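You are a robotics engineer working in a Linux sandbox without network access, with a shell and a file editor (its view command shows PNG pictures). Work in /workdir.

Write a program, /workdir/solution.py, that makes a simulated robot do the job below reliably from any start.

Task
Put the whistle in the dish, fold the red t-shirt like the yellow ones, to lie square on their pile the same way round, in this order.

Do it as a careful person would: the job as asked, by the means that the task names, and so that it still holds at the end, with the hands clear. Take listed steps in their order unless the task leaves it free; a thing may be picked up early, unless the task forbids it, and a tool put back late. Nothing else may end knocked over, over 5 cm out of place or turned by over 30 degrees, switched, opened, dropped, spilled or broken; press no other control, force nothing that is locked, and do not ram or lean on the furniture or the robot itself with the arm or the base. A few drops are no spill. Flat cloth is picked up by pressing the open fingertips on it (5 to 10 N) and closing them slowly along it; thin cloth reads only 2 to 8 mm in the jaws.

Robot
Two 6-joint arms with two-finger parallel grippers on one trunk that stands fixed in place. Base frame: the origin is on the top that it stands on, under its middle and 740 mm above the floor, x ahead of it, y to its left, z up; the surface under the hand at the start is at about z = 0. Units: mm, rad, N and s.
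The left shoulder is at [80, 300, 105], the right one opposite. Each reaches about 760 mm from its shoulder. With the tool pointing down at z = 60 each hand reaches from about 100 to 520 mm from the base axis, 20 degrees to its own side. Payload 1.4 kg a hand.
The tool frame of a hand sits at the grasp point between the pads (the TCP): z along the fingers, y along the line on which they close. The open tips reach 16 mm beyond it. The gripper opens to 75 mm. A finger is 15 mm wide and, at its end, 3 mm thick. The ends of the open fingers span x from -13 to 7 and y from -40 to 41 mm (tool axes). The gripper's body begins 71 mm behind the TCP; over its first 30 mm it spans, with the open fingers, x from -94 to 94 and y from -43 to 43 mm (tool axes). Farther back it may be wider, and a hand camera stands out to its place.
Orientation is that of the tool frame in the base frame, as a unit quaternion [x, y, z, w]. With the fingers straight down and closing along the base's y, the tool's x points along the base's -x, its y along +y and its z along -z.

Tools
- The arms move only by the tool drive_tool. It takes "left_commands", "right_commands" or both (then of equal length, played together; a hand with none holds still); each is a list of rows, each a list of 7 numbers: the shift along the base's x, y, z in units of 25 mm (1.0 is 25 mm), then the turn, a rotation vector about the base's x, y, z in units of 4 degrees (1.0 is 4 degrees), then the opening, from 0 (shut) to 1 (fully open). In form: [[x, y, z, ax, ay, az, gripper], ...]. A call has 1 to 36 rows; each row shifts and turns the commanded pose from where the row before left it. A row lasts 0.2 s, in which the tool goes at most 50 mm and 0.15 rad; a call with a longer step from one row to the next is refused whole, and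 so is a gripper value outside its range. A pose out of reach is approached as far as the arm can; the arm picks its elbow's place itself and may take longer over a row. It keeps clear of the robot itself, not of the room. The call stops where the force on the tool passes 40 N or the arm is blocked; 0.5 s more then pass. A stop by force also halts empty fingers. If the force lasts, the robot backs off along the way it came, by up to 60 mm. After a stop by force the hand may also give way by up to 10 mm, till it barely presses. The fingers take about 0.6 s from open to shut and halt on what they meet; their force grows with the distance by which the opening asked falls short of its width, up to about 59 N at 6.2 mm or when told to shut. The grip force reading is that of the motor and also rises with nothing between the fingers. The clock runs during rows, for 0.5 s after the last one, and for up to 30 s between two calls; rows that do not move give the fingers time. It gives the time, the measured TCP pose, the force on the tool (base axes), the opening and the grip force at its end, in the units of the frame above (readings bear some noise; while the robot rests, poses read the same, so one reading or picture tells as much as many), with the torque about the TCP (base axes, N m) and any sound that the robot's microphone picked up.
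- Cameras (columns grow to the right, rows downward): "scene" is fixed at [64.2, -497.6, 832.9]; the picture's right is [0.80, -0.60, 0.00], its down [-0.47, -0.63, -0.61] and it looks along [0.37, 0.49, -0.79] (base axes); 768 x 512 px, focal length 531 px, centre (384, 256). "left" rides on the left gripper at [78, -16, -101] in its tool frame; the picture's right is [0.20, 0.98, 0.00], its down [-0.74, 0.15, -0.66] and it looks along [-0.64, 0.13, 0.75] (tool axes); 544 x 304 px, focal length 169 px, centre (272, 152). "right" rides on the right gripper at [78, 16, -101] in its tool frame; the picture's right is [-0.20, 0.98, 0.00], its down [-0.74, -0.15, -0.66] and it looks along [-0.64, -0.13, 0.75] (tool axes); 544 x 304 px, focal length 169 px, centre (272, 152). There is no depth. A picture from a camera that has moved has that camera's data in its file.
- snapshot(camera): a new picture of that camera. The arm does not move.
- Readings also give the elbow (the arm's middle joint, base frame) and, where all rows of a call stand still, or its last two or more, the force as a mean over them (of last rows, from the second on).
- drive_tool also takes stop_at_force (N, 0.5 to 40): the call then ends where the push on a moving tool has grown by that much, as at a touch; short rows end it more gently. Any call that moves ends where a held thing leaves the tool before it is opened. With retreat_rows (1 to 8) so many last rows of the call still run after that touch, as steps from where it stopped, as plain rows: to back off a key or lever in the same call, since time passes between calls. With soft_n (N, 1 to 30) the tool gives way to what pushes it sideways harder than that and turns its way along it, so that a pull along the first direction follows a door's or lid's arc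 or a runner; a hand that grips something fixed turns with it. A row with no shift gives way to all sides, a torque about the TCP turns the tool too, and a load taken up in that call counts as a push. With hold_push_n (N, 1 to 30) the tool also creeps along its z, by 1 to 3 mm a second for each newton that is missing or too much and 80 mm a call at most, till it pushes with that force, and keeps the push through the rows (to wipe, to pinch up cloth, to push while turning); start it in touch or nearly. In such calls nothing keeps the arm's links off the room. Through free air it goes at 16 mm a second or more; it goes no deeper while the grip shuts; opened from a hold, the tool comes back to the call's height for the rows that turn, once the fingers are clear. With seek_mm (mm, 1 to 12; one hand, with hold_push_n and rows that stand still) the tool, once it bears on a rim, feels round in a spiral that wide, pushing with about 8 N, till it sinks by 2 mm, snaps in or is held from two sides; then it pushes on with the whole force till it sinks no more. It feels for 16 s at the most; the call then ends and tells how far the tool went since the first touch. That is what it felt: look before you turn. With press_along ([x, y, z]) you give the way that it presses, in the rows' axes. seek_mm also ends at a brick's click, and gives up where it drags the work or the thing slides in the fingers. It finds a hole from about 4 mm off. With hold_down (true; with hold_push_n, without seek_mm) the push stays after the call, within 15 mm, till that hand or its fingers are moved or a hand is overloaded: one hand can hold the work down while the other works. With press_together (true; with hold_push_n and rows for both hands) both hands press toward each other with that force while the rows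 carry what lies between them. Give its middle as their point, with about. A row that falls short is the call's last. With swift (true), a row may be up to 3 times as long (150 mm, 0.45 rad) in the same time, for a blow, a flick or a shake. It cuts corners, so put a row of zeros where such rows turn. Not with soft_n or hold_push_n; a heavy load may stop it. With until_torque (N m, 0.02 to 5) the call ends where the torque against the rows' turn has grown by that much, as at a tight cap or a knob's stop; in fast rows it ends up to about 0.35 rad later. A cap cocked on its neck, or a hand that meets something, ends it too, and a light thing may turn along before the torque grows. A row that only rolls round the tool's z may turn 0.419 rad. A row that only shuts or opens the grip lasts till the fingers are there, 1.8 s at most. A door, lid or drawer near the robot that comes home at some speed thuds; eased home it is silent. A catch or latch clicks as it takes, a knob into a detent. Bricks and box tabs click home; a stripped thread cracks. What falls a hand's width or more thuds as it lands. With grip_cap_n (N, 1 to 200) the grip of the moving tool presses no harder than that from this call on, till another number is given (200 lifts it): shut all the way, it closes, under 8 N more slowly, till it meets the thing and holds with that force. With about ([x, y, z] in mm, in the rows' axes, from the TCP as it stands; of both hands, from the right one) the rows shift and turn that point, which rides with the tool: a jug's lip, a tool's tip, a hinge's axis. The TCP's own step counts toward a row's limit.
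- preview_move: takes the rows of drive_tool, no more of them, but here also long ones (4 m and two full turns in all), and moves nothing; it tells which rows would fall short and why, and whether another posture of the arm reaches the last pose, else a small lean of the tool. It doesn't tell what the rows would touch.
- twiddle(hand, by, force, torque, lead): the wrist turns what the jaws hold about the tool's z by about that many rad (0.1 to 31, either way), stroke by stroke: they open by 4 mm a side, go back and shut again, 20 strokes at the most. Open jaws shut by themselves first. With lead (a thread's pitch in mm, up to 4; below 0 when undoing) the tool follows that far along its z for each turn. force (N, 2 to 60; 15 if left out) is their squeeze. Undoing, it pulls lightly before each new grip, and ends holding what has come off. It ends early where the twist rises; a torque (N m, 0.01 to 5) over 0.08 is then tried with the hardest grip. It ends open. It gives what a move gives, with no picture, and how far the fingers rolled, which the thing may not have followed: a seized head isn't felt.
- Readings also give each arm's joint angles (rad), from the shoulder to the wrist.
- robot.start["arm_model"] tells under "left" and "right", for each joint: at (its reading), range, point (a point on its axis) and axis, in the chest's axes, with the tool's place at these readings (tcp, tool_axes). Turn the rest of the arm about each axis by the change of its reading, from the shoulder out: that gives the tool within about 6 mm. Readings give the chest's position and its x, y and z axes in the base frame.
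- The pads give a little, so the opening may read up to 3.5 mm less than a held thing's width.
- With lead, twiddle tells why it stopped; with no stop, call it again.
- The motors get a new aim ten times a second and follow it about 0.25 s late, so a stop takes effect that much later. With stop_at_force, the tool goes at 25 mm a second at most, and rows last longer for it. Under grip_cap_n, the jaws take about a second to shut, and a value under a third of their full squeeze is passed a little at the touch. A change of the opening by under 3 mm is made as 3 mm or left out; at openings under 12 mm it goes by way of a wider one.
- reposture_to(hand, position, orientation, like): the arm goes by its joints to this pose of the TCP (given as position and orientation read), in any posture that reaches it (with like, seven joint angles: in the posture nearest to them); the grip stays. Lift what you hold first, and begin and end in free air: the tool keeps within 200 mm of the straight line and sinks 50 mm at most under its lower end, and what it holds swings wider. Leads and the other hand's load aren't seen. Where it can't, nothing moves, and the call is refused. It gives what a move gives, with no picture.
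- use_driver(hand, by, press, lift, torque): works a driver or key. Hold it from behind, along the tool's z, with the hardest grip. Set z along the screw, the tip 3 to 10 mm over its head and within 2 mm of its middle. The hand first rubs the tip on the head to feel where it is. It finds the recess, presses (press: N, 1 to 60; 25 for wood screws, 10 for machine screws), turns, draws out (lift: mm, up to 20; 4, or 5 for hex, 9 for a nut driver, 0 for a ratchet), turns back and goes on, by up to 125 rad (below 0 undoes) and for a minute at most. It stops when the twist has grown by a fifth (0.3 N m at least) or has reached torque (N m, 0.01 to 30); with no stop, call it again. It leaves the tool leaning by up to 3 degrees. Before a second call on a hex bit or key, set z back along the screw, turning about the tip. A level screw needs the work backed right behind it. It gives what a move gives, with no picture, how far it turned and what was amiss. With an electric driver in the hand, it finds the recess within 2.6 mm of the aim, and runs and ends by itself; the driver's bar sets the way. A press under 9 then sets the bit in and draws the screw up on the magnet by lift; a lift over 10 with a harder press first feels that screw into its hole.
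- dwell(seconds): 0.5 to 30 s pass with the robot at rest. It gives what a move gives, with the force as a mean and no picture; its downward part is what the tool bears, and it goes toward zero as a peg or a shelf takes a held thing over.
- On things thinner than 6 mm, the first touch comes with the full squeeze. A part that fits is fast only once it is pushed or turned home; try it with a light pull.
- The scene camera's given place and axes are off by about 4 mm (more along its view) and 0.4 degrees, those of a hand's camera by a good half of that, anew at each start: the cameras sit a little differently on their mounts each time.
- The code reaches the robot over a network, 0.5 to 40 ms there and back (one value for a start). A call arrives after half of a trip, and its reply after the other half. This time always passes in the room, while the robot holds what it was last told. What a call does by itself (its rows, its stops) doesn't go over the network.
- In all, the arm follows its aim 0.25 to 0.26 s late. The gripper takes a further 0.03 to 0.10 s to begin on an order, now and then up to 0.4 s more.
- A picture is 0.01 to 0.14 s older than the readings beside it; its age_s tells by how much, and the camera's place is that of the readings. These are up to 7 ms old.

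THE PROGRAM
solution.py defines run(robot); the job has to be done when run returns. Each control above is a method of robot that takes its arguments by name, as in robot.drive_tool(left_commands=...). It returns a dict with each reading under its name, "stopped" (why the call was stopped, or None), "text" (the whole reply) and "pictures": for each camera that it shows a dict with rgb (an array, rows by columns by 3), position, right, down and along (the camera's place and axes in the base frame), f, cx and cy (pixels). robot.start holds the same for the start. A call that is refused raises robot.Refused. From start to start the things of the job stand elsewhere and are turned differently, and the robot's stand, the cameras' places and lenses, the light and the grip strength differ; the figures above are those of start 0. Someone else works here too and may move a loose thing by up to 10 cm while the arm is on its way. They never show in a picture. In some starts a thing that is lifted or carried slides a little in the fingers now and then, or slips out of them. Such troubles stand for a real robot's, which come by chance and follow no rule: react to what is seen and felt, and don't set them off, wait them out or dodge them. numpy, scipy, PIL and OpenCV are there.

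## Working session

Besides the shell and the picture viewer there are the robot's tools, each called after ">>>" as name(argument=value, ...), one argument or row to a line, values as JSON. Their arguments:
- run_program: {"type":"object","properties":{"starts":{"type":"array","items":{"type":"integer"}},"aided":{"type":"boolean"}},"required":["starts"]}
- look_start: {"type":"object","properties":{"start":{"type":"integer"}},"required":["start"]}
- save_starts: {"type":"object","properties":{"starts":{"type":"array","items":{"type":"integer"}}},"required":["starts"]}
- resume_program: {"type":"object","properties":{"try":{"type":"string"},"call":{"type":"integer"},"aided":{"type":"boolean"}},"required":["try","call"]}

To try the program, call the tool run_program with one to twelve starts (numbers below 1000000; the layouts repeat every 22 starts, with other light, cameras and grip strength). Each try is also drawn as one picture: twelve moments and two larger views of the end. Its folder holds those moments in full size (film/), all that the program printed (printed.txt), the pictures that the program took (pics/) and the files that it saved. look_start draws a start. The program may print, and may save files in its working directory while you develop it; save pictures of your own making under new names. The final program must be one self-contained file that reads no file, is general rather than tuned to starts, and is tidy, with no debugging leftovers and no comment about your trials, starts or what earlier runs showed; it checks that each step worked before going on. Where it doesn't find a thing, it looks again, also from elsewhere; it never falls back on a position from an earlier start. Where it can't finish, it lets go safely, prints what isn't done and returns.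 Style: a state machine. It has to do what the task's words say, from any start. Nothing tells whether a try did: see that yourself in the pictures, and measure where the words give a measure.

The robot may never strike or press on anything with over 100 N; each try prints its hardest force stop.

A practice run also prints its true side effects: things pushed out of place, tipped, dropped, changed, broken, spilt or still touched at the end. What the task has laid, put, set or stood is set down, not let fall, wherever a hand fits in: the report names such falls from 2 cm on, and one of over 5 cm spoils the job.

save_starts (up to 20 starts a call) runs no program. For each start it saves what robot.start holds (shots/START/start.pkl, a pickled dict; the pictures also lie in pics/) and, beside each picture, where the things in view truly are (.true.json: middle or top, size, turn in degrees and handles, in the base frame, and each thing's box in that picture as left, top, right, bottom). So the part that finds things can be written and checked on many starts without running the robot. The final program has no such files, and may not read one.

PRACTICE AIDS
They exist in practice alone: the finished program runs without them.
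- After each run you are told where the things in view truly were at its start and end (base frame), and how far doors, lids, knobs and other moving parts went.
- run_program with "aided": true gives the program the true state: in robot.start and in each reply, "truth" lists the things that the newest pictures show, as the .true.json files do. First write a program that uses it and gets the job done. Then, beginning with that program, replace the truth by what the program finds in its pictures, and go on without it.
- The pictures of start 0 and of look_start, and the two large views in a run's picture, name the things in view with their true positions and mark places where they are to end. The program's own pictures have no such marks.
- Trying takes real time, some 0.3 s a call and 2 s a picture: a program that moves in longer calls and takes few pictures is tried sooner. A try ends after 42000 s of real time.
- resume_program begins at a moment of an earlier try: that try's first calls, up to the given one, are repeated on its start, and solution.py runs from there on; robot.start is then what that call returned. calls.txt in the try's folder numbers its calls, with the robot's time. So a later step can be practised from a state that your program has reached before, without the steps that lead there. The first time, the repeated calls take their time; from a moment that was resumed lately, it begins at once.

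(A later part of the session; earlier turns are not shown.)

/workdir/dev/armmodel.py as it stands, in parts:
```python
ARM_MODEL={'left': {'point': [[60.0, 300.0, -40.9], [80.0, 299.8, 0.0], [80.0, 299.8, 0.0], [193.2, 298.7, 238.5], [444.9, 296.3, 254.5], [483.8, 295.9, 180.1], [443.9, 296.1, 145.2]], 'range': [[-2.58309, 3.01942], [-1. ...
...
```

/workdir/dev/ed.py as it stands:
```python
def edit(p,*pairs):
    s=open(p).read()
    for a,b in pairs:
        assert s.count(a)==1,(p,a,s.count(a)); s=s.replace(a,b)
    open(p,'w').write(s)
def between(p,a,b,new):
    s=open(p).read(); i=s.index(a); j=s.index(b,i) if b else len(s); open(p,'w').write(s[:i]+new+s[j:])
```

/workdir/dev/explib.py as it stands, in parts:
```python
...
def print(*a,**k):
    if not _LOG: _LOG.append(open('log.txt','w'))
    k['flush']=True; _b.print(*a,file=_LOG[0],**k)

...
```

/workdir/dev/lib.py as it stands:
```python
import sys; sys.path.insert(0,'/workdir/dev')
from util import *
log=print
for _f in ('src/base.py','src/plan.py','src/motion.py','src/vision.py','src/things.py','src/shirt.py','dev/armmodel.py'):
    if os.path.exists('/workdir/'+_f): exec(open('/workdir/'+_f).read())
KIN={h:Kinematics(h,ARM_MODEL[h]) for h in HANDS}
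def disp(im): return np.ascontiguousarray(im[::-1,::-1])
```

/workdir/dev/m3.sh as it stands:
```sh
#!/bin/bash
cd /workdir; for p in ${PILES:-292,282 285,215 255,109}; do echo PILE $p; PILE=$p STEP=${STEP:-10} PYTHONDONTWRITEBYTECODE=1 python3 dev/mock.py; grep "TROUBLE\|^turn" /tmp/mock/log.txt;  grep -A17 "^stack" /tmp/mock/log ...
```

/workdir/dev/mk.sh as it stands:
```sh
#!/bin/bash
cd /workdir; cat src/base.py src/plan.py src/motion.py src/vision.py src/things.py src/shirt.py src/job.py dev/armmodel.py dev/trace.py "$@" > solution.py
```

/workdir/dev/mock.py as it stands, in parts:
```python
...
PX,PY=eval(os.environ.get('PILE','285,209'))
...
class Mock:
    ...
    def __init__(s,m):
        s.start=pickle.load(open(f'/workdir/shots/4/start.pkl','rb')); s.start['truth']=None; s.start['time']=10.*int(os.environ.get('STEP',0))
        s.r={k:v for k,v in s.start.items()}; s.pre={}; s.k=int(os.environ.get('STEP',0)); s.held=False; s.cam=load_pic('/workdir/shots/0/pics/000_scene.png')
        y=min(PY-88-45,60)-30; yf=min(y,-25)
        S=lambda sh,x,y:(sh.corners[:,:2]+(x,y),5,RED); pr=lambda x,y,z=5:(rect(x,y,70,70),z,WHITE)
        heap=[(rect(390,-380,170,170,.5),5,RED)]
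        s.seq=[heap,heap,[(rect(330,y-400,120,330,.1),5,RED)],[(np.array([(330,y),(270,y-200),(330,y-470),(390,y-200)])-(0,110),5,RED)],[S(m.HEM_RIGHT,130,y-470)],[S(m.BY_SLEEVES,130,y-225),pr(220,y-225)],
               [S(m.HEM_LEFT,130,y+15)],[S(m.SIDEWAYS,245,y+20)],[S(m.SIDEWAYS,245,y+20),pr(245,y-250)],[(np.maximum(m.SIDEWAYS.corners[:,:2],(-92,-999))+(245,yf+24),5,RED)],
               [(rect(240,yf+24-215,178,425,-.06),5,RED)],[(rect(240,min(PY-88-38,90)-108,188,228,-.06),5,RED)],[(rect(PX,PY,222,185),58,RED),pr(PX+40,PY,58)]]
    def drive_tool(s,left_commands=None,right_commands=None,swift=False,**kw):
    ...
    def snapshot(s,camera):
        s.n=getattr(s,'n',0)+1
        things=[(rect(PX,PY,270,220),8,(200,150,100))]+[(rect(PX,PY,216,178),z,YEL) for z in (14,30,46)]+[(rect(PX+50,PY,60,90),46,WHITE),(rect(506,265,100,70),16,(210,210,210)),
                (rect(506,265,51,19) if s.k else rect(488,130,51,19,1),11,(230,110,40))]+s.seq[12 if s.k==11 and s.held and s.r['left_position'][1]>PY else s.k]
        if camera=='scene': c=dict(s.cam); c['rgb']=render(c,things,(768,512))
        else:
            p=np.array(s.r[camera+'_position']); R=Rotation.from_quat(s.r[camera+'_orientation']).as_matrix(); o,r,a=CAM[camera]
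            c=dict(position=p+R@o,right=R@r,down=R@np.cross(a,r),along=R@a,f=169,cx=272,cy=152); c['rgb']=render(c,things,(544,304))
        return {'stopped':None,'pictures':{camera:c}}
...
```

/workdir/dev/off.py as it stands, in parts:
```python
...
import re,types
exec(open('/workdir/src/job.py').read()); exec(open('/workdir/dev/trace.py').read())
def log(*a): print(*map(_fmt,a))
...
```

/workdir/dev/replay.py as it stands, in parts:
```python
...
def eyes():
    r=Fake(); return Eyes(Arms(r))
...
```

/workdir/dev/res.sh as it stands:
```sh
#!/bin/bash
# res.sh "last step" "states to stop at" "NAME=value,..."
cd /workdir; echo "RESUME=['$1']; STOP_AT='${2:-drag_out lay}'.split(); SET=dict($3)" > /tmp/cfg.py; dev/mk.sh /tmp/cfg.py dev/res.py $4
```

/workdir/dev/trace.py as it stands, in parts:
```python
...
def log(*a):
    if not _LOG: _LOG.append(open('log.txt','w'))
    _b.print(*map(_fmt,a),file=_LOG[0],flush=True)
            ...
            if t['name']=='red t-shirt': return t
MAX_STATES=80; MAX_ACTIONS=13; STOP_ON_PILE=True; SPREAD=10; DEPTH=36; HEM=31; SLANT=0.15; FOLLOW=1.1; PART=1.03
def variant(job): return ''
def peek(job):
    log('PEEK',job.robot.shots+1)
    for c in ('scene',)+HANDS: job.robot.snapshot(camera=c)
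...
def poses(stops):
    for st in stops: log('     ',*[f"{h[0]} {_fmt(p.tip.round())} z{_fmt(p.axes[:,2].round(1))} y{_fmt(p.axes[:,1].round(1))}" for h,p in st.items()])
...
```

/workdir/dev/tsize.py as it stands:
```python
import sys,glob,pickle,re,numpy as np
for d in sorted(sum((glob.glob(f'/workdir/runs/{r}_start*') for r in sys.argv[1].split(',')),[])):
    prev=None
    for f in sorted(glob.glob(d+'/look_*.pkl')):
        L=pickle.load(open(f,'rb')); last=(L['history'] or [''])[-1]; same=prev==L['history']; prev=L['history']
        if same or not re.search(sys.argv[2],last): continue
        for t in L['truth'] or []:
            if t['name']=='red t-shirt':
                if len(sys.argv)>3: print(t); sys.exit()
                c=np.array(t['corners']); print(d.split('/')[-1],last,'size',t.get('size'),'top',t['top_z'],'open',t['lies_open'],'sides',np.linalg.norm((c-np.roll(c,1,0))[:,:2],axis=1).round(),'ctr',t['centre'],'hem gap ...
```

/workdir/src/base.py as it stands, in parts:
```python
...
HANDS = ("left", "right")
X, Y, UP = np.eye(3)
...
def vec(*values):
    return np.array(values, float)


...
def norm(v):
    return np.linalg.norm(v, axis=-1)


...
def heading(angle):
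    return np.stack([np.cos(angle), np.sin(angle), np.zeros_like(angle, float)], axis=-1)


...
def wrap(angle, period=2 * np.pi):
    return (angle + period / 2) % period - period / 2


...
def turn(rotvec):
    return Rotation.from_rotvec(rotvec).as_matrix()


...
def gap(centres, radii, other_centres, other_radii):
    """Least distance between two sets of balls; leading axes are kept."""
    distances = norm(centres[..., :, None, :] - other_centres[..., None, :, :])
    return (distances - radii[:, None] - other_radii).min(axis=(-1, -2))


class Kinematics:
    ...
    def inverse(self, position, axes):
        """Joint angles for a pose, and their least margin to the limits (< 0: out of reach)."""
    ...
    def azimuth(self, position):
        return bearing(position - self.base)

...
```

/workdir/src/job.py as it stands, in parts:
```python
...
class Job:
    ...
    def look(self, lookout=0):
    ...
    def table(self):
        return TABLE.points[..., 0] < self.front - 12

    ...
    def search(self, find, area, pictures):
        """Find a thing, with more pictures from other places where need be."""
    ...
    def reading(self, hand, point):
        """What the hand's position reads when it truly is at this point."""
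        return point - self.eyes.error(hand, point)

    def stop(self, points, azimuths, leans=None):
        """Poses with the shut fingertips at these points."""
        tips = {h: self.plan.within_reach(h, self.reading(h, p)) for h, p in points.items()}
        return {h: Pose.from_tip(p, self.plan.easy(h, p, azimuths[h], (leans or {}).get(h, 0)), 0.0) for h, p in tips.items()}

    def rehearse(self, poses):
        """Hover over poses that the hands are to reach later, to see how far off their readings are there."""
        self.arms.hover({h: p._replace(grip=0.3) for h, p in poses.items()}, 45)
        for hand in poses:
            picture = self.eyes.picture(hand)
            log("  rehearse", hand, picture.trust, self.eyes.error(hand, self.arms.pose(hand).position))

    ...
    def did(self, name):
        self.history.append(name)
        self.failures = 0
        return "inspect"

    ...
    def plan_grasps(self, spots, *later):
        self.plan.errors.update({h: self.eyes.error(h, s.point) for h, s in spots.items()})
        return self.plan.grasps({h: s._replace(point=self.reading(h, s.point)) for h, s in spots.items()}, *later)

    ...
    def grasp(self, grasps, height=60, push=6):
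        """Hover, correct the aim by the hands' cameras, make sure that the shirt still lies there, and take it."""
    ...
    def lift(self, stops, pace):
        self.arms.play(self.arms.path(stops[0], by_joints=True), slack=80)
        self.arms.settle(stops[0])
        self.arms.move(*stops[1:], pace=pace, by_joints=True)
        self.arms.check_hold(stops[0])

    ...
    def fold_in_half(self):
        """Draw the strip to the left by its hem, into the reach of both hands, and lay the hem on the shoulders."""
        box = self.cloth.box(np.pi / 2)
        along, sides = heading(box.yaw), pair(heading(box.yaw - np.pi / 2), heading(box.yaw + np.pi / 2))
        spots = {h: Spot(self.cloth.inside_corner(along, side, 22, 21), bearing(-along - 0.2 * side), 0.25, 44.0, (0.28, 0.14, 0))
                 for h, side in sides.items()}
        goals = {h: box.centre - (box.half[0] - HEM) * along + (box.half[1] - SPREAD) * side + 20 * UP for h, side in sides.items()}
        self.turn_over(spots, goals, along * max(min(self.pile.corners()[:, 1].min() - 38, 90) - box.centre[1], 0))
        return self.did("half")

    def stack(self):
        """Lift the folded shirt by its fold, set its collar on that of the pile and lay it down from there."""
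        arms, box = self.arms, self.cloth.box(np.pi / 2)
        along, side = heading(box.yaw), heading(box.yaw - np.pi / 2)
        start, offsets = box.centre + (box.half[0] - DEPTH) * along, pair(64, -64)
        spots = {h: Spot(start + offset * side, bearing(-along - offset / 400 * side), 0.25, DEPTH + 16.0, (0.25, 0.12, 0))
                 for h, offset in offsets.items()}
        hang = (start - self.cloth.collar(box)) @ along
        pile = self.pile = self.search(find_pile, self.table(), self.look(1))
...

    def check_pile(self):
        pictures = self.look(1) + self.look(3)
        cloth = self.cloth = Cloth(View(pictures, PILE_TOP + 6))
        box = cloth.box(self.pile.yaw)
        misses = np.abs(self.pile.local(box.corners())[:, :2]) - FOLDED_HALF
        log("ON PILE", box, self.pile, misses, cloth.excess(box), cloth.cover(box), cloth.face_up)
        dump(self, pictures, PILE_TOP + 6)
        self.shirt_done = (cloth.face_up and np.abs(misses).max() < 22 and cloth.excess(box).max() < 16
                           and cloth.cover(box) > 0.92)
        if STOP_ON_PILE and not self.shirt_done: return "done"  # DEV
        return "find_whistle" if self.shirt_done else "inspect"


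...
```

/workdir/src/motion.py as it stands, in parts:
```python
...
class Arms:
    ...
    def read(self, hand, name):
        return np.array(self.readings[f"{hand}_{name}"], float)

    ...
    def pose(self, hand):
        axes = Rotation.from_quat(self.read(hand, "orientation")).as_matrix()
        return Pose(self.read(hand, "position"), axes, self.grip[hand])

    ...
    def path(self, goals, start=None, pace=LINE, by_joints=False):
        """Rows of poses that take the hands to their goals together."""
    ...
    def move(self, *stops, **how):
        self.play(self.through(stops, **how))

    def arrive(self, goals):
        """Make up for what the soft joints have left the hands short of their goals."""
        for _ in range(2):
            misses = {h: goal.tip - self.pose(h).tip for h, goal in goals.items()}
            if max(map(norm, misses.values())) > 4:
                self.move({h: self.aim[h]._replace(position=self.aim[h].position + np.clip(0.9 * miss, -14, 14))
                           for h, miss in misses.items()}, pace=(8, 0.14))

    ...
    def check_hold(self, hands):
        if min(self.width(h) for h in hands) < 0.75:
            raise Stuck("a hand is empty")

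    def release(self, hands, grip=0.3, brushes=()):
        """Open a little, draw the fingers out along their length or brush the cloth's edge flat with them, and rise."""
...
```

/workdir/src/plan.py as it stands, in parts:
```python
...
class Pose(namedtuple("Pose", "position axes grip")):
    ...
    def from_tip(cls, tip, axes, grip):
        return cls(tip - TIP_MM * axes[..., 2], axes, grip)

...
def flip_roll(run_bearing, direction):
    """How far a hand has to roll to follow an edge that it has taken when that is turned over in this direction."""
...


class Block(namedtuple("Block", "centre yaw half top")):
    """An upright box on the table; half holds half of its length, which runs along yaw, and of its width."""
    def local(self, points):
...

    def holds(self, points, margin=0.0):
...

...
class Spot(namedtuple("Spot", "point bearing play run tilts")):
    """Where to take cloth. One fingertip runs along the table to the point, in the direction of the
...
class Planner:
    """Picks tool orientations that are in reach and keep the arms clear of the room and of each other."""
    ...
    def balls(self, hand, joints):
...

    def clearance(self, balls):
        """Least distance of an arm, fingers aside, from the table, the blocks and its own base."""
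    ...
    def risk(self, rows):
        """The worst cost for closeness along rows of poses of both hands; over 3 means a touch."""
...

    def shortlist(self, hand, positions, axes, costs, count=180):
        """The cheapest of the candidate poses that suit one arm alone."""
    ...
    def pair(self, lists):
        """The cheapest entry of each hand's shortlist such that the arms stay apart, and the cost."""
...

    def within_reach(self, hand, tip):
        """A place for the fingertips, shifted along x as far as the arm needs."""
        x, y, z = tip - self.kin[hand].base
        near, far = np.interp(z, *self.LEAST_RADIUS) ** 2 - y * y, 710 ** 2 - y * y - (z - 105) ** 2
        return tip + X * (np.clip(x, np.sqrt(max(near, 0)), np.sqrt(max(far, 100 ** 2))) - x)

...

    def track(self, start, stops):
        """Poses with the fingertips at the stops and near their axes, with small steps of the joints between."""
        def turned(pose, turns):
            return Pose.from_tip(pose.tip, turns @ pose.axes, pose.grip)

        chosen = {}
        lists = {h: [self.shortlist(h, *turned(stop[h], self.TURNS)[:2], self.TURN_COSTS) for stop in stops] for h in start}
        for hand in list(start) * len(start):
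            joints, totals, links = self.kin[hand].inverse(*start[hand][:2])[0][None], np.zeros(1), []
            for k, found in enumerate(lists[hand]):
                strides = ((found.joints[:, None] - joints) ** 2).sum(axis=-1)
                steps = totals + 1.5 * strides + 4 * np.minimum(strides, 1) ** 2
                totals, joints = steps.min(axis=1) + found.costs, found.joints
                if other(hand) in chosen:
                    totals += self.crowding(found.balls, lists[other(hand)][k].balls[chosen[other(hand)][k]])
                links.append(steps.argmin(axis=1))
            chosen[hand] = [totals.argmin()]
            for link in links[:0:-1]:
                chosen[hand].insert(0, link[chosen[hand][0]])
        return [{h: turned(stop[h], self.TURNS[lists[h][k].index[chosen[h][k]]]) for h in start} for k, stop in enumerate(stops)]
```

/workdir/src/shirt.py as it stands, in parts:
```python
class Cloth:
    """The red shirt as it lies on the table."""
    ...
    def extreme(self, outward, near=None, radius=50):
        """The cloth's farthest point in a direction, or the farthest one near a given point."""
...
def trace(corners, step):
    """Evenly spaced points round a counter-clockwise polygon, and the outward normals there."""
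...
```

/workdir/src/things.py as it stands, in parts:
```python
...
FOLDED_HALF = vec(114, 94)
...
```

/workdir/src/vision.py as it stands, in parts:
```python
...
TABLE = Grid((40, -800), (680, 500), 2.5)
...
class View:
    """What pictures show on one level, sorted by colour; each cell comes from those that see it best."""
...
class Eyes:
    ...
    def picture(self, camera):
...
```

View /workdir/dev/m0.png

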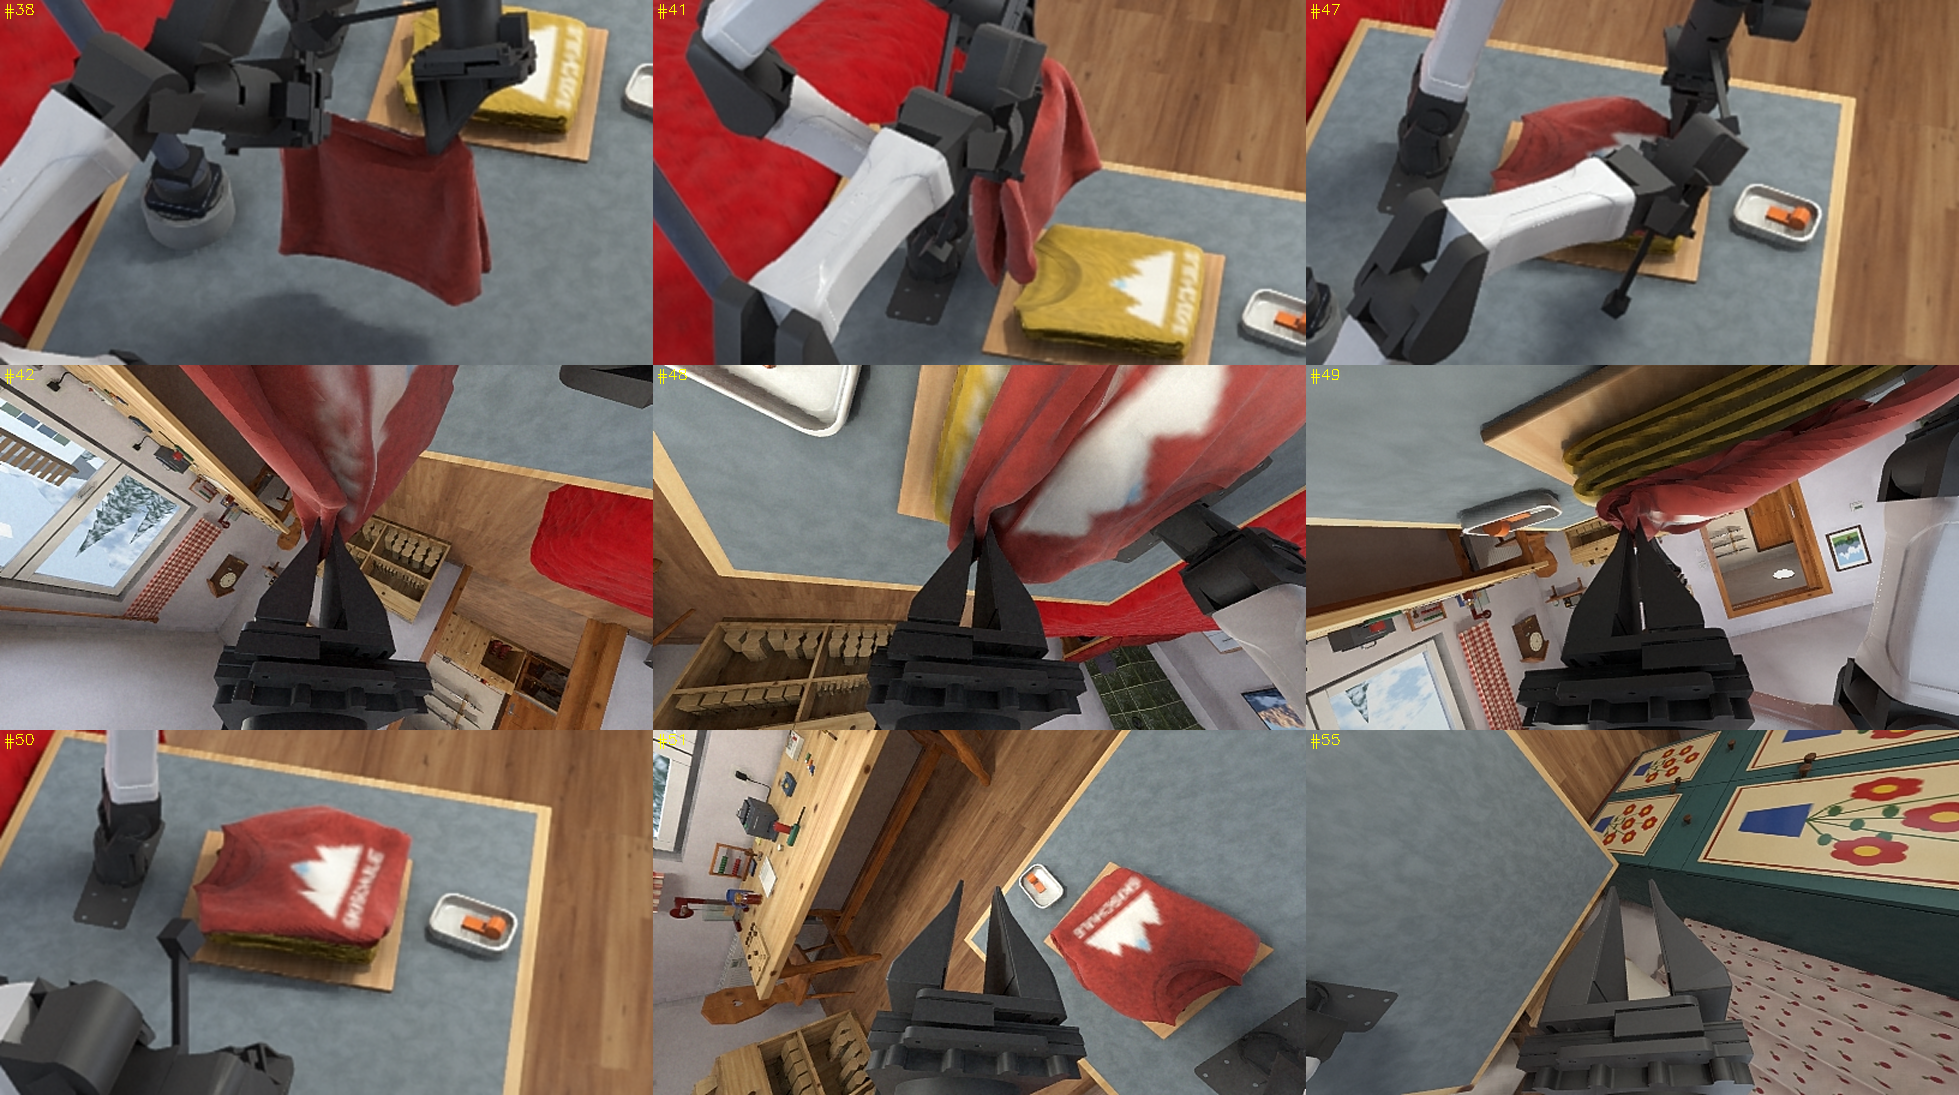

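```bash
cd /workdir && python3 dev/tsize.py 043 second | cut -c1-170; cat > /tmp/e.py <<'E'
from ed import *
between('src/job.py','    def stack(self):','    def check_pile(self):','''    def collar_miss(self, offset):
        """How far the left tip of the collar lies ahead of its place on the pile, and how far to the left of it."""
        view = View([self.eyes.picture("scene")], self.pile.top + 6)
        view.red &= self.pile.holds(TABLE.points, 60)
        tip = Cloth(view).extreme(heading(self.pile.yaw + np.pi - 0.25))
        return self.pile.local(tip)[:2] - vec(-FOLDED_HALF[0], 56 + offset)

    def stack(self):
        """Lift the folded shirt by its fold, set its collar on that of the pile and lay it down from there."""
        arms, box = self.arms, self.cloth.box(np.pi / 2)
        pile = self.pile = self.search(find_pile, self.table(), self.look(1))
        along, side, out = heading(box.yaw), heading(box.yaw - np.pi / 2), heading(pile.yaw)
        collar, swing = box.local(self.cloth.collar(box)), wrap(pile.yaw + np.pi - box.yaw)
        edge = pile.centre - FOLDED_HALF[0] * out + 0.3 * collar[1] * np.cross(UP, out) + pile.top * UP
        start, offsets = box.centre + (box.half[0] - DEPTH) * along, pair(66, -66)
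        hang = box.half[0] - DEPTH - collar[0]
        skews = {h: 0.5 * np.sin(self.plan.kin[h].azimuth(edge + offset * Y) - pile.yaw) for h, offset in offsets.items()}
        spots = {h: Spot(start + offset * side, box.yaw + np.pi + skews[h], 0.15, DEPTH + 20.0, (0.28, 0.2))
                 for h, offset in offsets.items()}
        top, over = start - 0.6 * hang * along + (hang + 80) * UP, edge - 15 * out + (hang + 40) * UP
        carry = [(start + (top - start) * vec(s * s, s * s, s), 0, s / 2) for s in (0.2, 0.45, 0.7, 1)]
        carry += [(top + (over - top) * s, min(1.25 * s, 1), 0.5) for s in (0.2, 0.4, 0.6, 0.8)]
        down = [(over, 1, 0.5)]
        down += [(edge + ((hang + 12) * s - 15) * out + (20 + (hang - 12) * (1 - s ** 1.5)) * UP, 1, 0.5 + s / 2)
                 for s in np.linspace(0, 1, 7)]

        def stop(grasps, slant, centre, swung, flipped):
            frame = turn(swing * swung * UP) @ turn(np.pi * flipped * side) @ turn(slant * min(2 * flipped, 1) * UP)
            tips = {h: self.plan.within_reach(h, self.reading(h, centre + PART * offset * frame @ side), RING)
                    for h, offset in offsets.items()}
            ridges = {h: heading(g.bearing + np.pi / 2) for h, g in grasps.items()}
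            pitch = np.interp(flipped, (0, 0.5, 1), (0, 1.85, 2.85))
            return ({h: Pose.from_tip(tips[h], frame @ turn(-pitch * ridges[h]) @ g.pose.axes, 0.0) for h, g in grasps.items()},
                    {h: frame @ ridge for h, ridge in ridges.items()})

        def route(grasps, slant, places, begin=None):
            return self.plan.track(begin or {h: g.pose for h, g in grasps.items()}, *zip(*(stop(grasps, slant, *p) for p in places)))

        later, slant = ({h: down[-1][0] + offset * np.cross(UP, out) for h, offset in offsets.items()}, swing, -along), 0.0
        self.rehearse(route(self.plan_grasps(spots, *later)[0], slant, carry + down)[-1])
        grasps, cost = self.plan_grasps(spots, *later)
        self.grasp(grasps)
        stops = route(grasps, slant, carry + down)
        log("stack", [s.point.round() for s in spots.values()], hang, pile, down[-1][0], cost, self.plan.risk(stops))
        poses([{h: g.pose for h, g in grasps.items()}] + stops)
        log("off hinge", [[round(np.degrees(np.arccos(np.clip(st[h].axes @ w[h].axes.T @ hs[h] @ hs[h], -1, 1)))) for h in HANDS] for st, (w, hs) in zip(stops, (stop(grasps, slant, *p) for p in carry + down))])
        peek(self)
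        for tolerance in (10, 14, np.inf):
            self.lift(stops[:-7], (35, 0.2))
            arms.arrive(stops[-8])
            peek(self)
            arms.move(*stops[-7:], pace=(28, 0.2), by_joints=True)
            arms.check_hold(HANDS)
            arms.arrive(stops[-1])
            ahead, aside = self.collar_miss(-0.7 * collar[1])
            log("collar", slant, ahead, aside)
            peek(self)
            if abs(aside) < tolerance:
                break
            slant += np.clip(aside / 170, -0.25, 0.25)
            stops = route(grasps, slant, down[-2:1:-1] + down, arms.aim)
        arms.release(HANDS, brushes=dict.fromkeys(HANDS, out))
        self.did("stack")
        return "check_pile"

''')
edit('src/plan.py',
("""    def within_reach(self, hand, tip):""","""    def within_reach(self, hand, tip, room=0):"""),
("np.interp(z, *self.LEAST_RADIUS) ** 2 - y * y","(np.interp(z, *self.LEAST_RADIUS) + room) ** 2 - y * y"),
('''    def track(self, start, stops):
        """Poses with the fingertips at the stops and near their axes, with small steps of the joints between."""
''','''    def track(self, start, stops, hinges=None):
        """Poses with the fingertips at the stops and near their axes, with small steps of the joints between.
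        Where hinges are given, the tools turn about these rather than about other axes."""
'''),
('''        chosen = {}
        lists = {h: [self.shortlist(h, *turned(stop[h], self.TURNS)[:2], self.TURN_COSTS) for stop in stops] for h in start}
''','''        def costs(hand, k):
            if hinges is None:
                return self.TURN_COSTS
            return 0.4 * self.TURN_COSTS + 4 * norm(self.TURNS @ hinges[k][hand] - hinges[k][hand]) ** 2

        chosen = {}
        lists = {h: [self.shortlist(h, *turned(stop[h], self.TURNS)[:2], costs(h, k)) for k, stop in enumerate(stops)]
                 for h in start}
'''))
edit('dev/trace.py',("DEPTH=36; HEM=31","RING=14; DEPTH=32; HEM=36"))
E
PYTHONPATH=dev python3 /tmp/e.py; sed -i 's/grep -A17/grep -A18/' dev/m3.sh; dev/res.sh "second side" "" ""; L="1,19p" PILES="292,282" dev/m3.sh; L="1,2p;11,12p;18,19p" PILES="282,235 255,109" dev/m3.sh
```

```text
043_start133 second side size None top 32.0 open 0.49 sides [431. 134. 412. 150.] ctr [232.0, -230.0, 8.0] hem gap 39.0
043_start134 second side size None top 31.0 open 0.5 sides [413. 157. 399. 170.] ctr [222.0, -236.0, 8.0] hem gap 88.0
043_start135 second side size None top 33.0 open 0.52 sides [427. 142. 410. 181.] ctr [238.0, -254.0, 9.0] hem gap 111.0
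043_start138 second side size None top 40.0 open 0.48 sides [408. 137. 416. 152.] ctr [240.0, -240.0, 9.0] hem gap 42.0
043_start141 second side size None top 34.0 open 0.56 sides [404. 169. 397. 189.] ctr [248.0, -286.0, 8.0] hem gap 145.0
043_start142 second side size None top 30.0 open 0.52 sides [171. 409. 173. 386.] ctr [238.0, -271.0, 9.0] hem gap 151.0
043_start144 second side size None top 40.0 open 0.52 sides [169. 435. 140. 398.] ctr [241.0, -239.0, 8.0] hem gap 87.0
043_start146 second side size None top 37.0 open 0.53 sides [415. 154. 404. 164.] ctr [236.0, -229.0, 8.0] hem gap 81.0
043_start152 second side size None top 41.0 open 0.51 sides [419. 135. 426. 163.] ctr [229.0, -251.0, 8.0] hem gap 72.0
043_start153 second side size None top 35.0 open 0.51 sides [177. 400. 165. 419.] ctr [245.0, -239.0, 8.0] hem gap 64.0
PILE 292,282
MOCK step 11 call 51: arms 4 (row 2/5) pile 19 self 130
MOCK step 11 call 52: arms 6 (row 1/12) pile 19 self 154
MOCK step 11 call 56: arms 20 (row 1/2) pile 43 self 146
MOCK step 11 call 57: arms 18 (row 1/24) pile 46 self 110
MOCK step 11 call 61: arms 18 (row 0/16) pile 58 self 96
Not done: the red t-shirt does not lie neatly folded on the pile.
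turn [[321,-29,0],[183,-22,-0]] {left:[310,-398,20] right:[150,-388,20]} [17.96,305,0] 1.36 0
TROUBLE the red shirt is not in sight @collar_miss>__init__
stack [[311,61,0],[179,69,0]] 197 <290,279 0d 222x190> [370,279,70] 2.25 1.51
      l [305,85,12] z[-0.30,-0.40,-0.90] y[-0.30,0.90,-0.30] r [171,93,10] z[0.20,-0.10,-1] y[-0.30,0.90,-0.20]
      l [313,56,55] z[-0.30,-0.50,-0.80] y[-0.30,0.80,-0.50] r [177,65,55] z[0.20,0,-1] y[-0.30,1,-0]
      l [312,37,124] z[-0.20,-0.70,-0.70] y[-0.10,0.70,-0.70] r [176,46,124] z[0.30,0.30,-0.90] y[-0.10,1,0.20]
      l [310,3,194] z[-0,-0.70,-0.70] y[0.10,0.70,-0.70] r [174,12,194] z[0.30,0.40,-0.90] y[-0.30,0.90,0.30]
      l [306,-57,277] z[-0,-0.90,-0.50] y[0.40,0.40,-0.80] r [170,-48,277] z[0.40,0.40,-0.80] y[-0.10,0.90,0.40]
      l [287,37,279] z[0.10,-0.80,-0.60] y[-0.10,0.60,-0.80] r [159,-9,279] z[0.30,0.50,-0.80] y[-0.50,0.80,0.30]
      l [257,126,281] z[0.30,-0.60,-0.70] y[-0.40,0.60,-0.70] r [158,33,281] z[0.20,0.50,-0.80] y[-0.80,0.60,0.20]
      l [219,209,283] z[0.60,-0.40,-0.70] y[-0.60,0.40,-0.70] r [165,84,283] z[0.10,0.60,-0.80] y[-1,0.20,0]
      l [215,280,285] z[0.70,0,-0.70] y[-0.70,0.30,-0.70] r [176,144,285] z[0.10,0.70,-0.70] y[-1,0.20,0.10]
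      l [210,347,287] z[0.80,0.30,-0.60] y[-0.60,0.50,-0.60] r [161,211,287] z[0.10,0.80,-0.60] y[-1,0.20,0.20]
      l [200,347,255] z[0.60,0.20,-0.70] y[-0.80,0.40,-0.50] r [161,211,255] z[-0.10,0.80,-0.60] y[-0.90,0.20,0.40]
      l [196,347,242] z[0.50,0.20,-0.80] y[-0.80,0.40,-0.40] r [196,211,242] z[0.10,0.70,-0.70] y[-1,0.30,0.10]
      l [231,347,219] z[0.50,-0,-0.80] y[-0.80,0.30,-0.50] r [230,211,219] z[0.20,0.60,-0.70] y[-1,0.30,0]
      l [266,347,189] z[0.40,-0.30,-0.90] y[-0.80,0.30,-0.50] r [265,211,189] z[0.30,0.60,-0.70] y[-0.90,0.30,-0]
      l [300,347,154] z[0.30,-0.40,-0.90] y[-0.90,0.30,-0.40] r [300,211,154] z[0.30,0.60,-0.80] y[-0.90,0.40,-0.10]
      l [335,347,114] z[0.20,-0.40,-0.90] y[-0.90,0.30,-0.30] r [335,211,114] z[0.60,0.40,-0.70] y[-0.80,0.40,-0.40]
      l [370,347,70] z[0.10,-0.40,-0.90] y[-0.90,0.30,-0.20] r [370,211,70] z[0.60,0.30,-0.70] y[-0.80,0.40,-0.50]
off hinge [[11,5],[10,9],[7,10],[16,6],[7,4],[5,7],[5,12],[13,23],[37,31],[26,29],[27,20],[15,17],[3,20],[2,21],[1,22],[0,25]]
PILE 282,235
MOCK step 11 call 53: arms -11 (row 4/7) pile 13 self 114
MOCK step 11 call 54: arms -7 (row 0/12) pile 13 self 133
MOCK step 11 call 58: arms 10 (row 0/4) pile 23 self 118
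turn [[321,-29,0],[183,-22,-0]] {left:[310,-398,20] right:[150,-388,20]} [17.98,306,0] 1.36 0
stack [[311,61,0],[180,69,0]] 197 <281,230 0d 225x192> [361,230,70] 3.27 0.75
      l [315,85,12] z[-0.30,-0.20,-0.90] y[0.10,1,-0.30] r [172,93,10] z[0.20,-0.10,-1] y[-0.30,0.90,-0.20]
      l [217,298,287] z[0.70,0.10,-0.70] y[-0.70,0.30,-0.60] r [152,162,287] z[-0.40,0.80,-0.50] y[-0.90,-0.20,0.40]
      l [207,298,255] z[0.70,0.10,-0.70] y[-0.70,0.30,-0.60] r [152,162,255] z[-0.30,0.80,-0.60] y[-0.90,-0.20,0.30]
      l [361,298,70] z[0,-0.30,-1] y[-1,-0.10,0] r [361,162,70] z[-0,0.60,-0.80] y[-0.90,0.30,0.30]
off hinge [[2,5],[7,8],[8,14],[13,6],[4,4],[2,7],[9,8],[42,19],[33,24],[33,22],[36,19],[18,18],[3,16],[0,15],[0,20],[0,26]]
PILE 255,109
Not done: the red t-shirt does not lie neatly folded on the pile.
turn [[320,-59,0],[182,-50,-0]] {left:[309,-427,20] right:[150,-418,20]} [12.34,213,0] 2.00 1.08
TROUBLE a place is out of reach @route>track>shortlist left [138,176,299] [[0,-0.80,0.50],[-0.90,-0.30,-0.40],[0.50,-0.50,-0.70]]
TROUBLE a place is out of reach @route>track>shortlist left [139,176,299] [[-0,-0.80,0.50],[-0.90,-0.30,-0.40],[0.50,-0.50,-0.70]]
TROUBLE a place is out of reach @route>track>shortlist left [139,176,299] [[0,-0.80,0.50],[-0.90,-0.30,-0.40],[0.50,-0.50,-0.70]]
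```

```bash
cd /workdir && cat > /tmp/t9.py <<'E'
import sys; sys.path.insert(0,'/workdir/dev')
exec(open('/workdir/dev/lib.py').read())
P=Planner(ARM_MODEL)
for y,py in ((90,235),(30,235),(-28,109)):
  P.blocks=[Block(vec(285,py,0),0.,vec(122,106),55.)]
  for cx in (235,265):
    for sk in ((0,.45),(-.3,.45),(.3,.6),(-.5,.6)):
      spots={h:Spot(vec(cx+o,y-28,0),-np.pi/2+s,0.1,50.,(0.28,.2)) for h,o,s in zip(HANDS,(68,-68),sk)}
      g,c=P.grasps(spots,{'left':vec(360,py+66,70),'right':vec(360,py-66,70)},np.pi/2,-Y)
      b=[P.kin[h].balls(P.kin[h].inverse(g[h].pose.position+g[h].follow,g[h].pose.axes)[0]) for h in HANDS]
      print(y,cx,sk,f'cost {c:.2f} gap {gap(b[0],P.RADII,b[1],P.RADII):.0f} clr',[round(P.clearance(x)) for x in b],*[f"az{np.degrees(g[h].azimuth):.0f} z{g[h].pose.axes[:,2].round(2)}" for h in HANDS])
E
python3 /tmp/t9.py
```

```text
90 235 (0, 0.45) cost 4.25 gap 23 clr [19, 14] az-6 z[-0.42 -0.14 -0.9 ] az200 z[ 0.22 -0.21 -0.95]
90 235 (-0.3, 0.45) cost 4.61 gap 9 clr [19, 4] az-11 z[-0.32 -0.21 -0.92] az20 z[ 0.2  -0.14 -0.97]
90 235 (0.3, 0.6) cost 3.52 gap 33 clr [0, 11] az23 z[-0.05 -0.24 -0.97] az40 z[ 0.13 -0.15 -0.98]
90 235 (-0.5, 0.6) cost 3.99 gap 8 clr [27, 11] az-25 z[-0.24 -0.19 -0.95] az40 z[ 0.13 -0.15 -0.98]
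90 265 (0, 0.45) cost 3.05 gap 11 clr [15, 21] az2 z[-0.27 -0.2  -0.94] az26 z[ 0.21 -0.12 -0.97]
90 265 (-0.3, 0.45) cost 3.09 gap 37 clr [23, 0] az-17 z[-0.34 -0.17 -0.92] az32 z[ 0.54  0.13 -0.83]
90 265 (0.3, 0.6) cost 1.89 gap 27 clr [11, 19] az23 z[ 0.08 -0.18 -0.98] az34 z[ 0.27 -0.15 -0.95]
90 265 (-0.5, 0.6) cost 2.21 gap 28 clr [29, 14] az-29 z[-0.25 -0.17 -0.95] az40 z[ 0.43  0.12 -0.9 ]
30 235 (0, 0.45) cost 2.38 gap 27 clr [28, 8] az4 z[-0.39 -0.28 -0.88] az26 z[ 0.09 -0.18 -0.98]
30 235 (-0.3, 0.45) cost 3.31 gap 18 clr [42, 8] az-13 z[-0.33 -0.19 -0.92] az32 z[ 0.1  -0.17 -0.98]
30 235 (0.3, 0.6) cost 0.83 gap 34 clr [42, 24] az17 z[-0.21 -0.26 -0.94] az40 z[ 0.02 -0.24 -0.97]
30 235 (-0.5, 0.6) cost 3.07 gap 44 clr [65, 4] az-29 z[-0.13 -0.24 -0.96] az40 z[ 0.59  0.3  -0.75]
30 265 (0, 0.45) cost 1.48 gap 33 clr [28, 15] az4 z[-0.39 -0.28 -0.88] az32 z[ 0.33 -0.02 -0.94]
30 265 (-0.3, 0.45) cost 2.52 gap 21 clr [42, 15] az-11 z[-0.32 -0.21 -0.92] az32 z[ 0.33 -0.02 -0.94]
30 265 (0.3, 0.6) cost 0.52 gap 35 clr [39, 34] az21 z[-0.19 -0.28 -0.94] az34 z[ 0.16 -0.23 -0.96]
30 265 (-0.5, 0.6) cost 1.79 gap 41 clr [54, 14] az-29 z[-0.25 -0.17 -0.95] az40 z[ 0.51  0.21 -0.83]
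-28 235 (0, 0.45) cost 2.06 gap 39 clr [14, 18] az-6 z[-0.29 -0.16 -0.94] az28 z[ 0.58  0.04 -0.82]
-28 235 (-0.3, 0.45) cost 1.67 gap 35 clr [19, 18] az-23 z[-0.23 -0.2  -0.95] az28 z[ 0.58  0.04 -0.82]
-28 235 (0.3, 0.6) cost 1.65 gap 35 clr [18, 25] az-163 z[-0.21 -0.26 -0.94] az34 z[ 0.62  0.24 -0.75]
-28 235 (-0.5, 0.6) cost 1.46 gap 42 clr [23, 28] az-29 z[-0.25 -0.17 -0.95] az34 z[ 0.57  0.11 -0.82]
-28 265 (0, 0.45) cost 2.13 gap 38 clr [10, 22] az2 z[-0.27 -0.2  -0.94] az26 z[ 0.58  0.02 -0.82]
-28 265 (-0.3, 0.45) cost 1.77 gap 44 clr [16, 25] az-17 z[-0.21 -0.22 -0.95] az26 z[ 0.67  0.09 -0.74]
-28 265 (0.3, 0.6) cost 1.53 gap 37 clr [18, 25] az-161 z[-0.2  -0.27 -0.94] az34 z[ 0.65  0.19 -0.74]
-28 265 (-0.5, 0.6) cost 1.70 gap 36 clr [23, 29] az-34 z[-0.16 -0.23 -0.96] az34 z[ 0.57  0.11 -0.82]
```

```bash
cd /workdir && cat > /tmp/e.py <<'E'
from ed import *
edit('src/job.py',
("""        skews = {h: 0.5 * np.sin(self.plan.kin[h].azimuth(edge + offset * Y) - pile.yaw) for h, offset in offsets.items()}
        spots = {h: Spot(start + offset * side, box.yaw + np.pi + skews[h], 0.15, DEPTH + 20.0, (0.28, 0.2))
                 for h, offset in offsets.items()}
""","""        spots = {h: Spot(start + offsets[h] * side, box.yaw + np.pi + skew, 0.15, DEPTH + 22.0, (0.28, 0.2))
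                 for h, skew in pair(0.36, 0.55).items()}
"""),
("""            tips = {h: self.plan.within_reach(h, self.reading(h, centre + PART * offset * frame @ side), RING)
                    for h, offset in offsets.items()}
            ridges = {h: heading(g.bearing + np.pi / 2) for h, g in grasps.items()}
            pitch = np.interp(flipped, (0, 0.5, 1), (0, 1.85, 2.85))
            return ({h: Pose.from_tip(tips[h], frame @ turn(-pitch * ridges[h]) @ g.pose.axes, 0.0) for h, g in grasps.items()},
                    {h: frame @ ridge for h, ridge in ridges.items()})
""","""            ridges = {h: heading(g.bearing + np.pi / 2) for h, g in grasps.items()}
            return (self.stop({h: centre + PART * offset * frame @ side for h, offset in offsets.items()},
                              {h: g.azimuth + swing * swung + flip_roll(g.bearing, -along) * flipped for h, g in grasps.items()},
                              dict.fromkeys(HANDS, 1.4 * np.cross(UP, out) * max(flipped - 0.5, 0)), RING),
                    {h: (ridges[h] @ g.pose.axes, frame @ ridges[h]) for h, g in grasps.items()})
"""),
("st[h].axes @ w[h].axes.T @ hs[h] @ hs[h]","st[h].axes @ hs[h][0] @ hs[h][1]"),
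("def stop(self, points, azimuths, leans=None):","def stop(self, points, azimuths, leans=None, room=0):"),
("self.plan.within_reach(h, self.reading(h, p)) for h, p in points","self.plan.within_reach(h, self.reading(h, p), room) for h, p in points"),
("- 38, 90) - box.centre[1]","- 38, 35) - box.centre[1]"))
edit('src/plan.py',
("""        Where hinges are given, the tools turn about these rather than about other axes.\"\"\"""",
"""        For each stop, hinges may give a direction in the tool and the one in the room that it should keep to.\"\"\""""),
("""            return 0.4 * self.TURN_COSTS + 4 * norm(self.TURNS @ hinges[k][hand] - hinges[k][hand]) ** 2
""","""            own, wanted = hinges[k][hand]
            return 0.4 * self.TURN_COSTS + 4 * norm(self.TURNS @ stops[k][hand].axes @ own - wanted) ** 2
"""))
edit('dev/mock.py',("min(PY-88-38,90)-108","min(PY-88-38,35)-108"),("s.r['left_position'][1]>PY else","s.r['left_position'][1]>PY else"))
E
PYTHONPATH=dev python3 /tmp/e.py; dev/res.sh "second side" "" ""; L="1,19p" PILES="292,282" dev/m3.sh; L="1,2p;11,12p;18,19p" PILES="282,235 285,185 255,109" dev/m3.sh
```

```text
PILE 292,282
MOCK step 11 call 58: arms 17 (row 2/27) pile 88 self 114
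turn [[321,-29,0],[183,-22,-0]] {left:[310,-398,20] right:[150,-388,20]} [14.73,250,0] 1.47 0.02
stack [[311,6,0],[179,14,0]] 196 <290,279 0d 222x190> [369,278,70] 0.73 0.27
      l [304,30,10] z[-0.20,-0.30,-0.90] y[-0.30,0.90,-0.20] r [164,35,10] z[0.10,-0.20,-1] y[-0.60,0.80,-0.20]
      l [313,1,55] z[-0.10,-0.30,-0.90] y[-0.20,0.90,-0.30] r [177,9,55] z[0.30,-0.10,-0.90] y[-0.70,0.60,-0.30]
      l [312,-18,124] z[-0.20,-0.60,-0.70] y[-0.20,0.80,-0.60] r [176,-10,124] z[0.50,0.20,-0.80] y[-0.60,0.80,-0.20]
      l [310,-52,193] z[-0.10,-0.80,-0.60] y[0.30,0.60,-0.80] r [174,-44,193] z[0.40,0.40,-0.80] y[-0.60,0.80,0.10]
      l [306,-112,276] z[-0.10,-0.90,-0.50] y[0.30,0.40,-0.80] r [170,-103,276] z[0.40,0.50,-0.70] y[-0.50,0.80,0.30]
      l [287,-8,278] z[0.20,-0.80,-0.60] y[0.10,0.70,-0.70] r [158,-54,278] z[0.40,0.50,-0.80] y[-0.50,0.80,0.30]
      l [257,93,280] z[0.30,-0.60,-0.70] y[-0.20,0.70,-0.70] r [158,0,280] z[0.30,0.60,-0.70] y[-0.70,0.60,0.30]
      l [219,186,282] z[0.60,-0.40,-0.70] y[-0.40,0.60,-0.70] r [165,62,282] z[0.10,0.70,-0.70] y[-0.90,0.40,0.20]
      l [213,269,284] z[0.70,-0,-0.70] y[-0.70,0.40,-0.70] r [176,133,284] z[0,0.80,-0.70] y[-1,0.10,0.10]
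      l [210,346,286] z[0.70,0.30,-0.70] y[-0.70,0.60,-0.40] r [161,210,286] z[-0.10,0.90,-0.50] y[-1,-0,0.30]
      l [200,346,254] z[0.60,0.20,-0.80] y[-0.80,0.50,-0.40] r [161,210,254] z[-0.20,0.80,-0.60] y[-1,-0,0.30]
      l [196,346,242] z[0.50,0.20,-0.80] y[-0.80,0.50,-0.40] r [196,210,242] z[-0,0.80,-0.70] y[-1,0.10,0.10]
      l [231,346,219] z[0.40,0.10,-0.90] y[-0.80,0.50,-0.30] r [230,210,219] z[-0.10,0.80,-0.60] y[-1,0.10,0.30]
      l [266,346,189] z[0.30,-0.10,-1] y[-0.90,0.20,-0.30] r [265,210,189] z[-0,0.70,-0.70] y[-0.80,0.40,0.50]
      l [300,346,154] z[0.20,-0.20,-1] y[-0.90,0.30,-0.20] r [300,210,154] z[-0.10,0.70,-0.70] y[-0.70,0.40,0.50]
      l [335,346,114] z[-0,-0.20,-1] y[-0.90,0.30,-0.10] r [335,210,114] z[-0.20,0.80,-0.60] y[-0.70,0.30,0.60]
      l [370,346,70] z[-0.10,-0.20,-1] y[-0.90,0.40,0] r [369,210,70] z[-0.30,0.80,-0.50] y[-0.60,0.30,0.70]
off hinge [[1,18],[16,16],[7,12],[6,18],[4,8],[12,5],[12,5],[8,10],[30,22],[24,16],[21,10],[16,13],[9,18],[5,18],[1,23],[6,31]]
PILE 282,235
MOCK step 11 call 59: arms 17 (row 2/24) pile 76 self 134
turn [[321,-29,0],[183,-22,-0]] {left:[310,-398,20] right:[150,-388,20]} [14.75,251,0] 1.47 0.02
stack [[311,6,0],[179,14,0]] 196 <281,230 0d 225x192> [361,230,70] 0.73 0.58
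      l [304,30,10] z[-0.20,-0.30,-0.90] y[-0.30,0.90,-0.20] r [164,35,10] z[0.10,-0.20,-1] y[-0.60,0.80,-0.20]
      l [217,298,286] z[0.80,0.10,-0.60] y[-0.60,0.30,-0.70] r [152,162,286] z[-0.30,0.80,-0.60] y[-0.90,-0,0.40]
      l [207,298,254] z[0.70,0.20,-0.70] y[-0.70,0.30,-0.60] r [152,162,254] z[-0.40,0.70,-0.60] y[-0.90,-0.10,0.50]
      l [361,298,70] z[-0.10,-0.20,-1] y[-0.90,0.40,0] r [360,162,70] z[-0.20,0.70,-0.70] y[-0.60,0.50,0.60]
off hinge [[1,18],[16,16],[7,12],[6,18],[4,7],[13,5],[19,5],[19,9],[11,19],[11,19],[15,7],[13,2],[9,10],[4,13],[2,17],[6,23]]
PILE 285,185
MOCK step 11 call 59: arms -5 (row 2/24) pile 32 self 134
turn [[321,-29,0],[183,-22,-0]] {left:[310,-398,20] right:[150,-388,20]} [14.73,250,0] 1.47 0.02
stack [[311,6,0],[179,14,0]] 196 <284,180 0d 225x198> [363,180,70] 2.92 0.26
      l [300,28,10] z[0.10,-0.20,-1] y[-0.40,0.90,-0.20] r [164,35,12] z[0.30,-0.10,-1] y[-0.60,0.80,-0.30]
      l [208,248,286] z[0.70,-0.10,-0.70] y[-0.60,0.50,-0.60] r [155,112,286] z[-0,0.80,-0.70] y[-1,0,0.10]
      l [198,248,254] z[0.70,-0.10,-0.70] y[-0.60,0.50,-0.60] r [155,112,254] z[-0,0.70,-0.70] y[-1,0,0.10]
      l [363,248,70] z[0,-0,-1] y[-0.90,0.50,-0] r [363,112,70] z[-0.10,0.60,-0.80] y[-0.60,0.60,0.50]
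off hinge [[24,19],[28,13],[15,15],[8,23],[13,7],[21,8],[32,4],[41,4],[28,4],[28,7],[21,9],[19,10],[13,12],[13,11],[8,9],[1,16]]
PILE 255,109
MOCK step 11 call 60: arms 13 (row 5/25) pile 58 self 81
turn [[320,-59,0],[182,-50,-0]] {left:[309,-427,20] right:[150,-418,20]} [12.34,213,0] 2.00 1.08
stack [[311,-46,0],[179,-38,0]] 197 <256,100 0d 220x198> [337,100,70] 2.20 0.21
      l [300,-23,10] z[0.10,-0.20,-1] y[-0.40,0.90,-0.20] r [164,-17,12] z[0.40,-0,-0.90] y[-0.60,0.80,-0.30]
      l [145,168,287] z[0.60,-0.50,-0.70] y[-0.50,0.50,-0.70] r [127,32,287] z[-0,0.80,-0.50] y[-1,0,0.10]
      l [128,168,255] z[0.50,-0.50,-0.70] y[-0.10,0.80,-0.60] r [127,32,255] z[-0.10,0.80,-0.60] y[-1,0,0.10]
      l [337,168,70] z[0,0.20,-1] y[-0.90,0.40,0.10] r [337,32,70] z[-0.20,0.70,-0.70] y[-0.60,0.50,0.60]
off hinge [[6,15],[30,13],[19,17],[12,6],[6,5],[13,7],[26,4],[50,5],[48,5],[62,7],[45,7],[24,7],[10,14],[9,5],[7,2],[10,7]]
```

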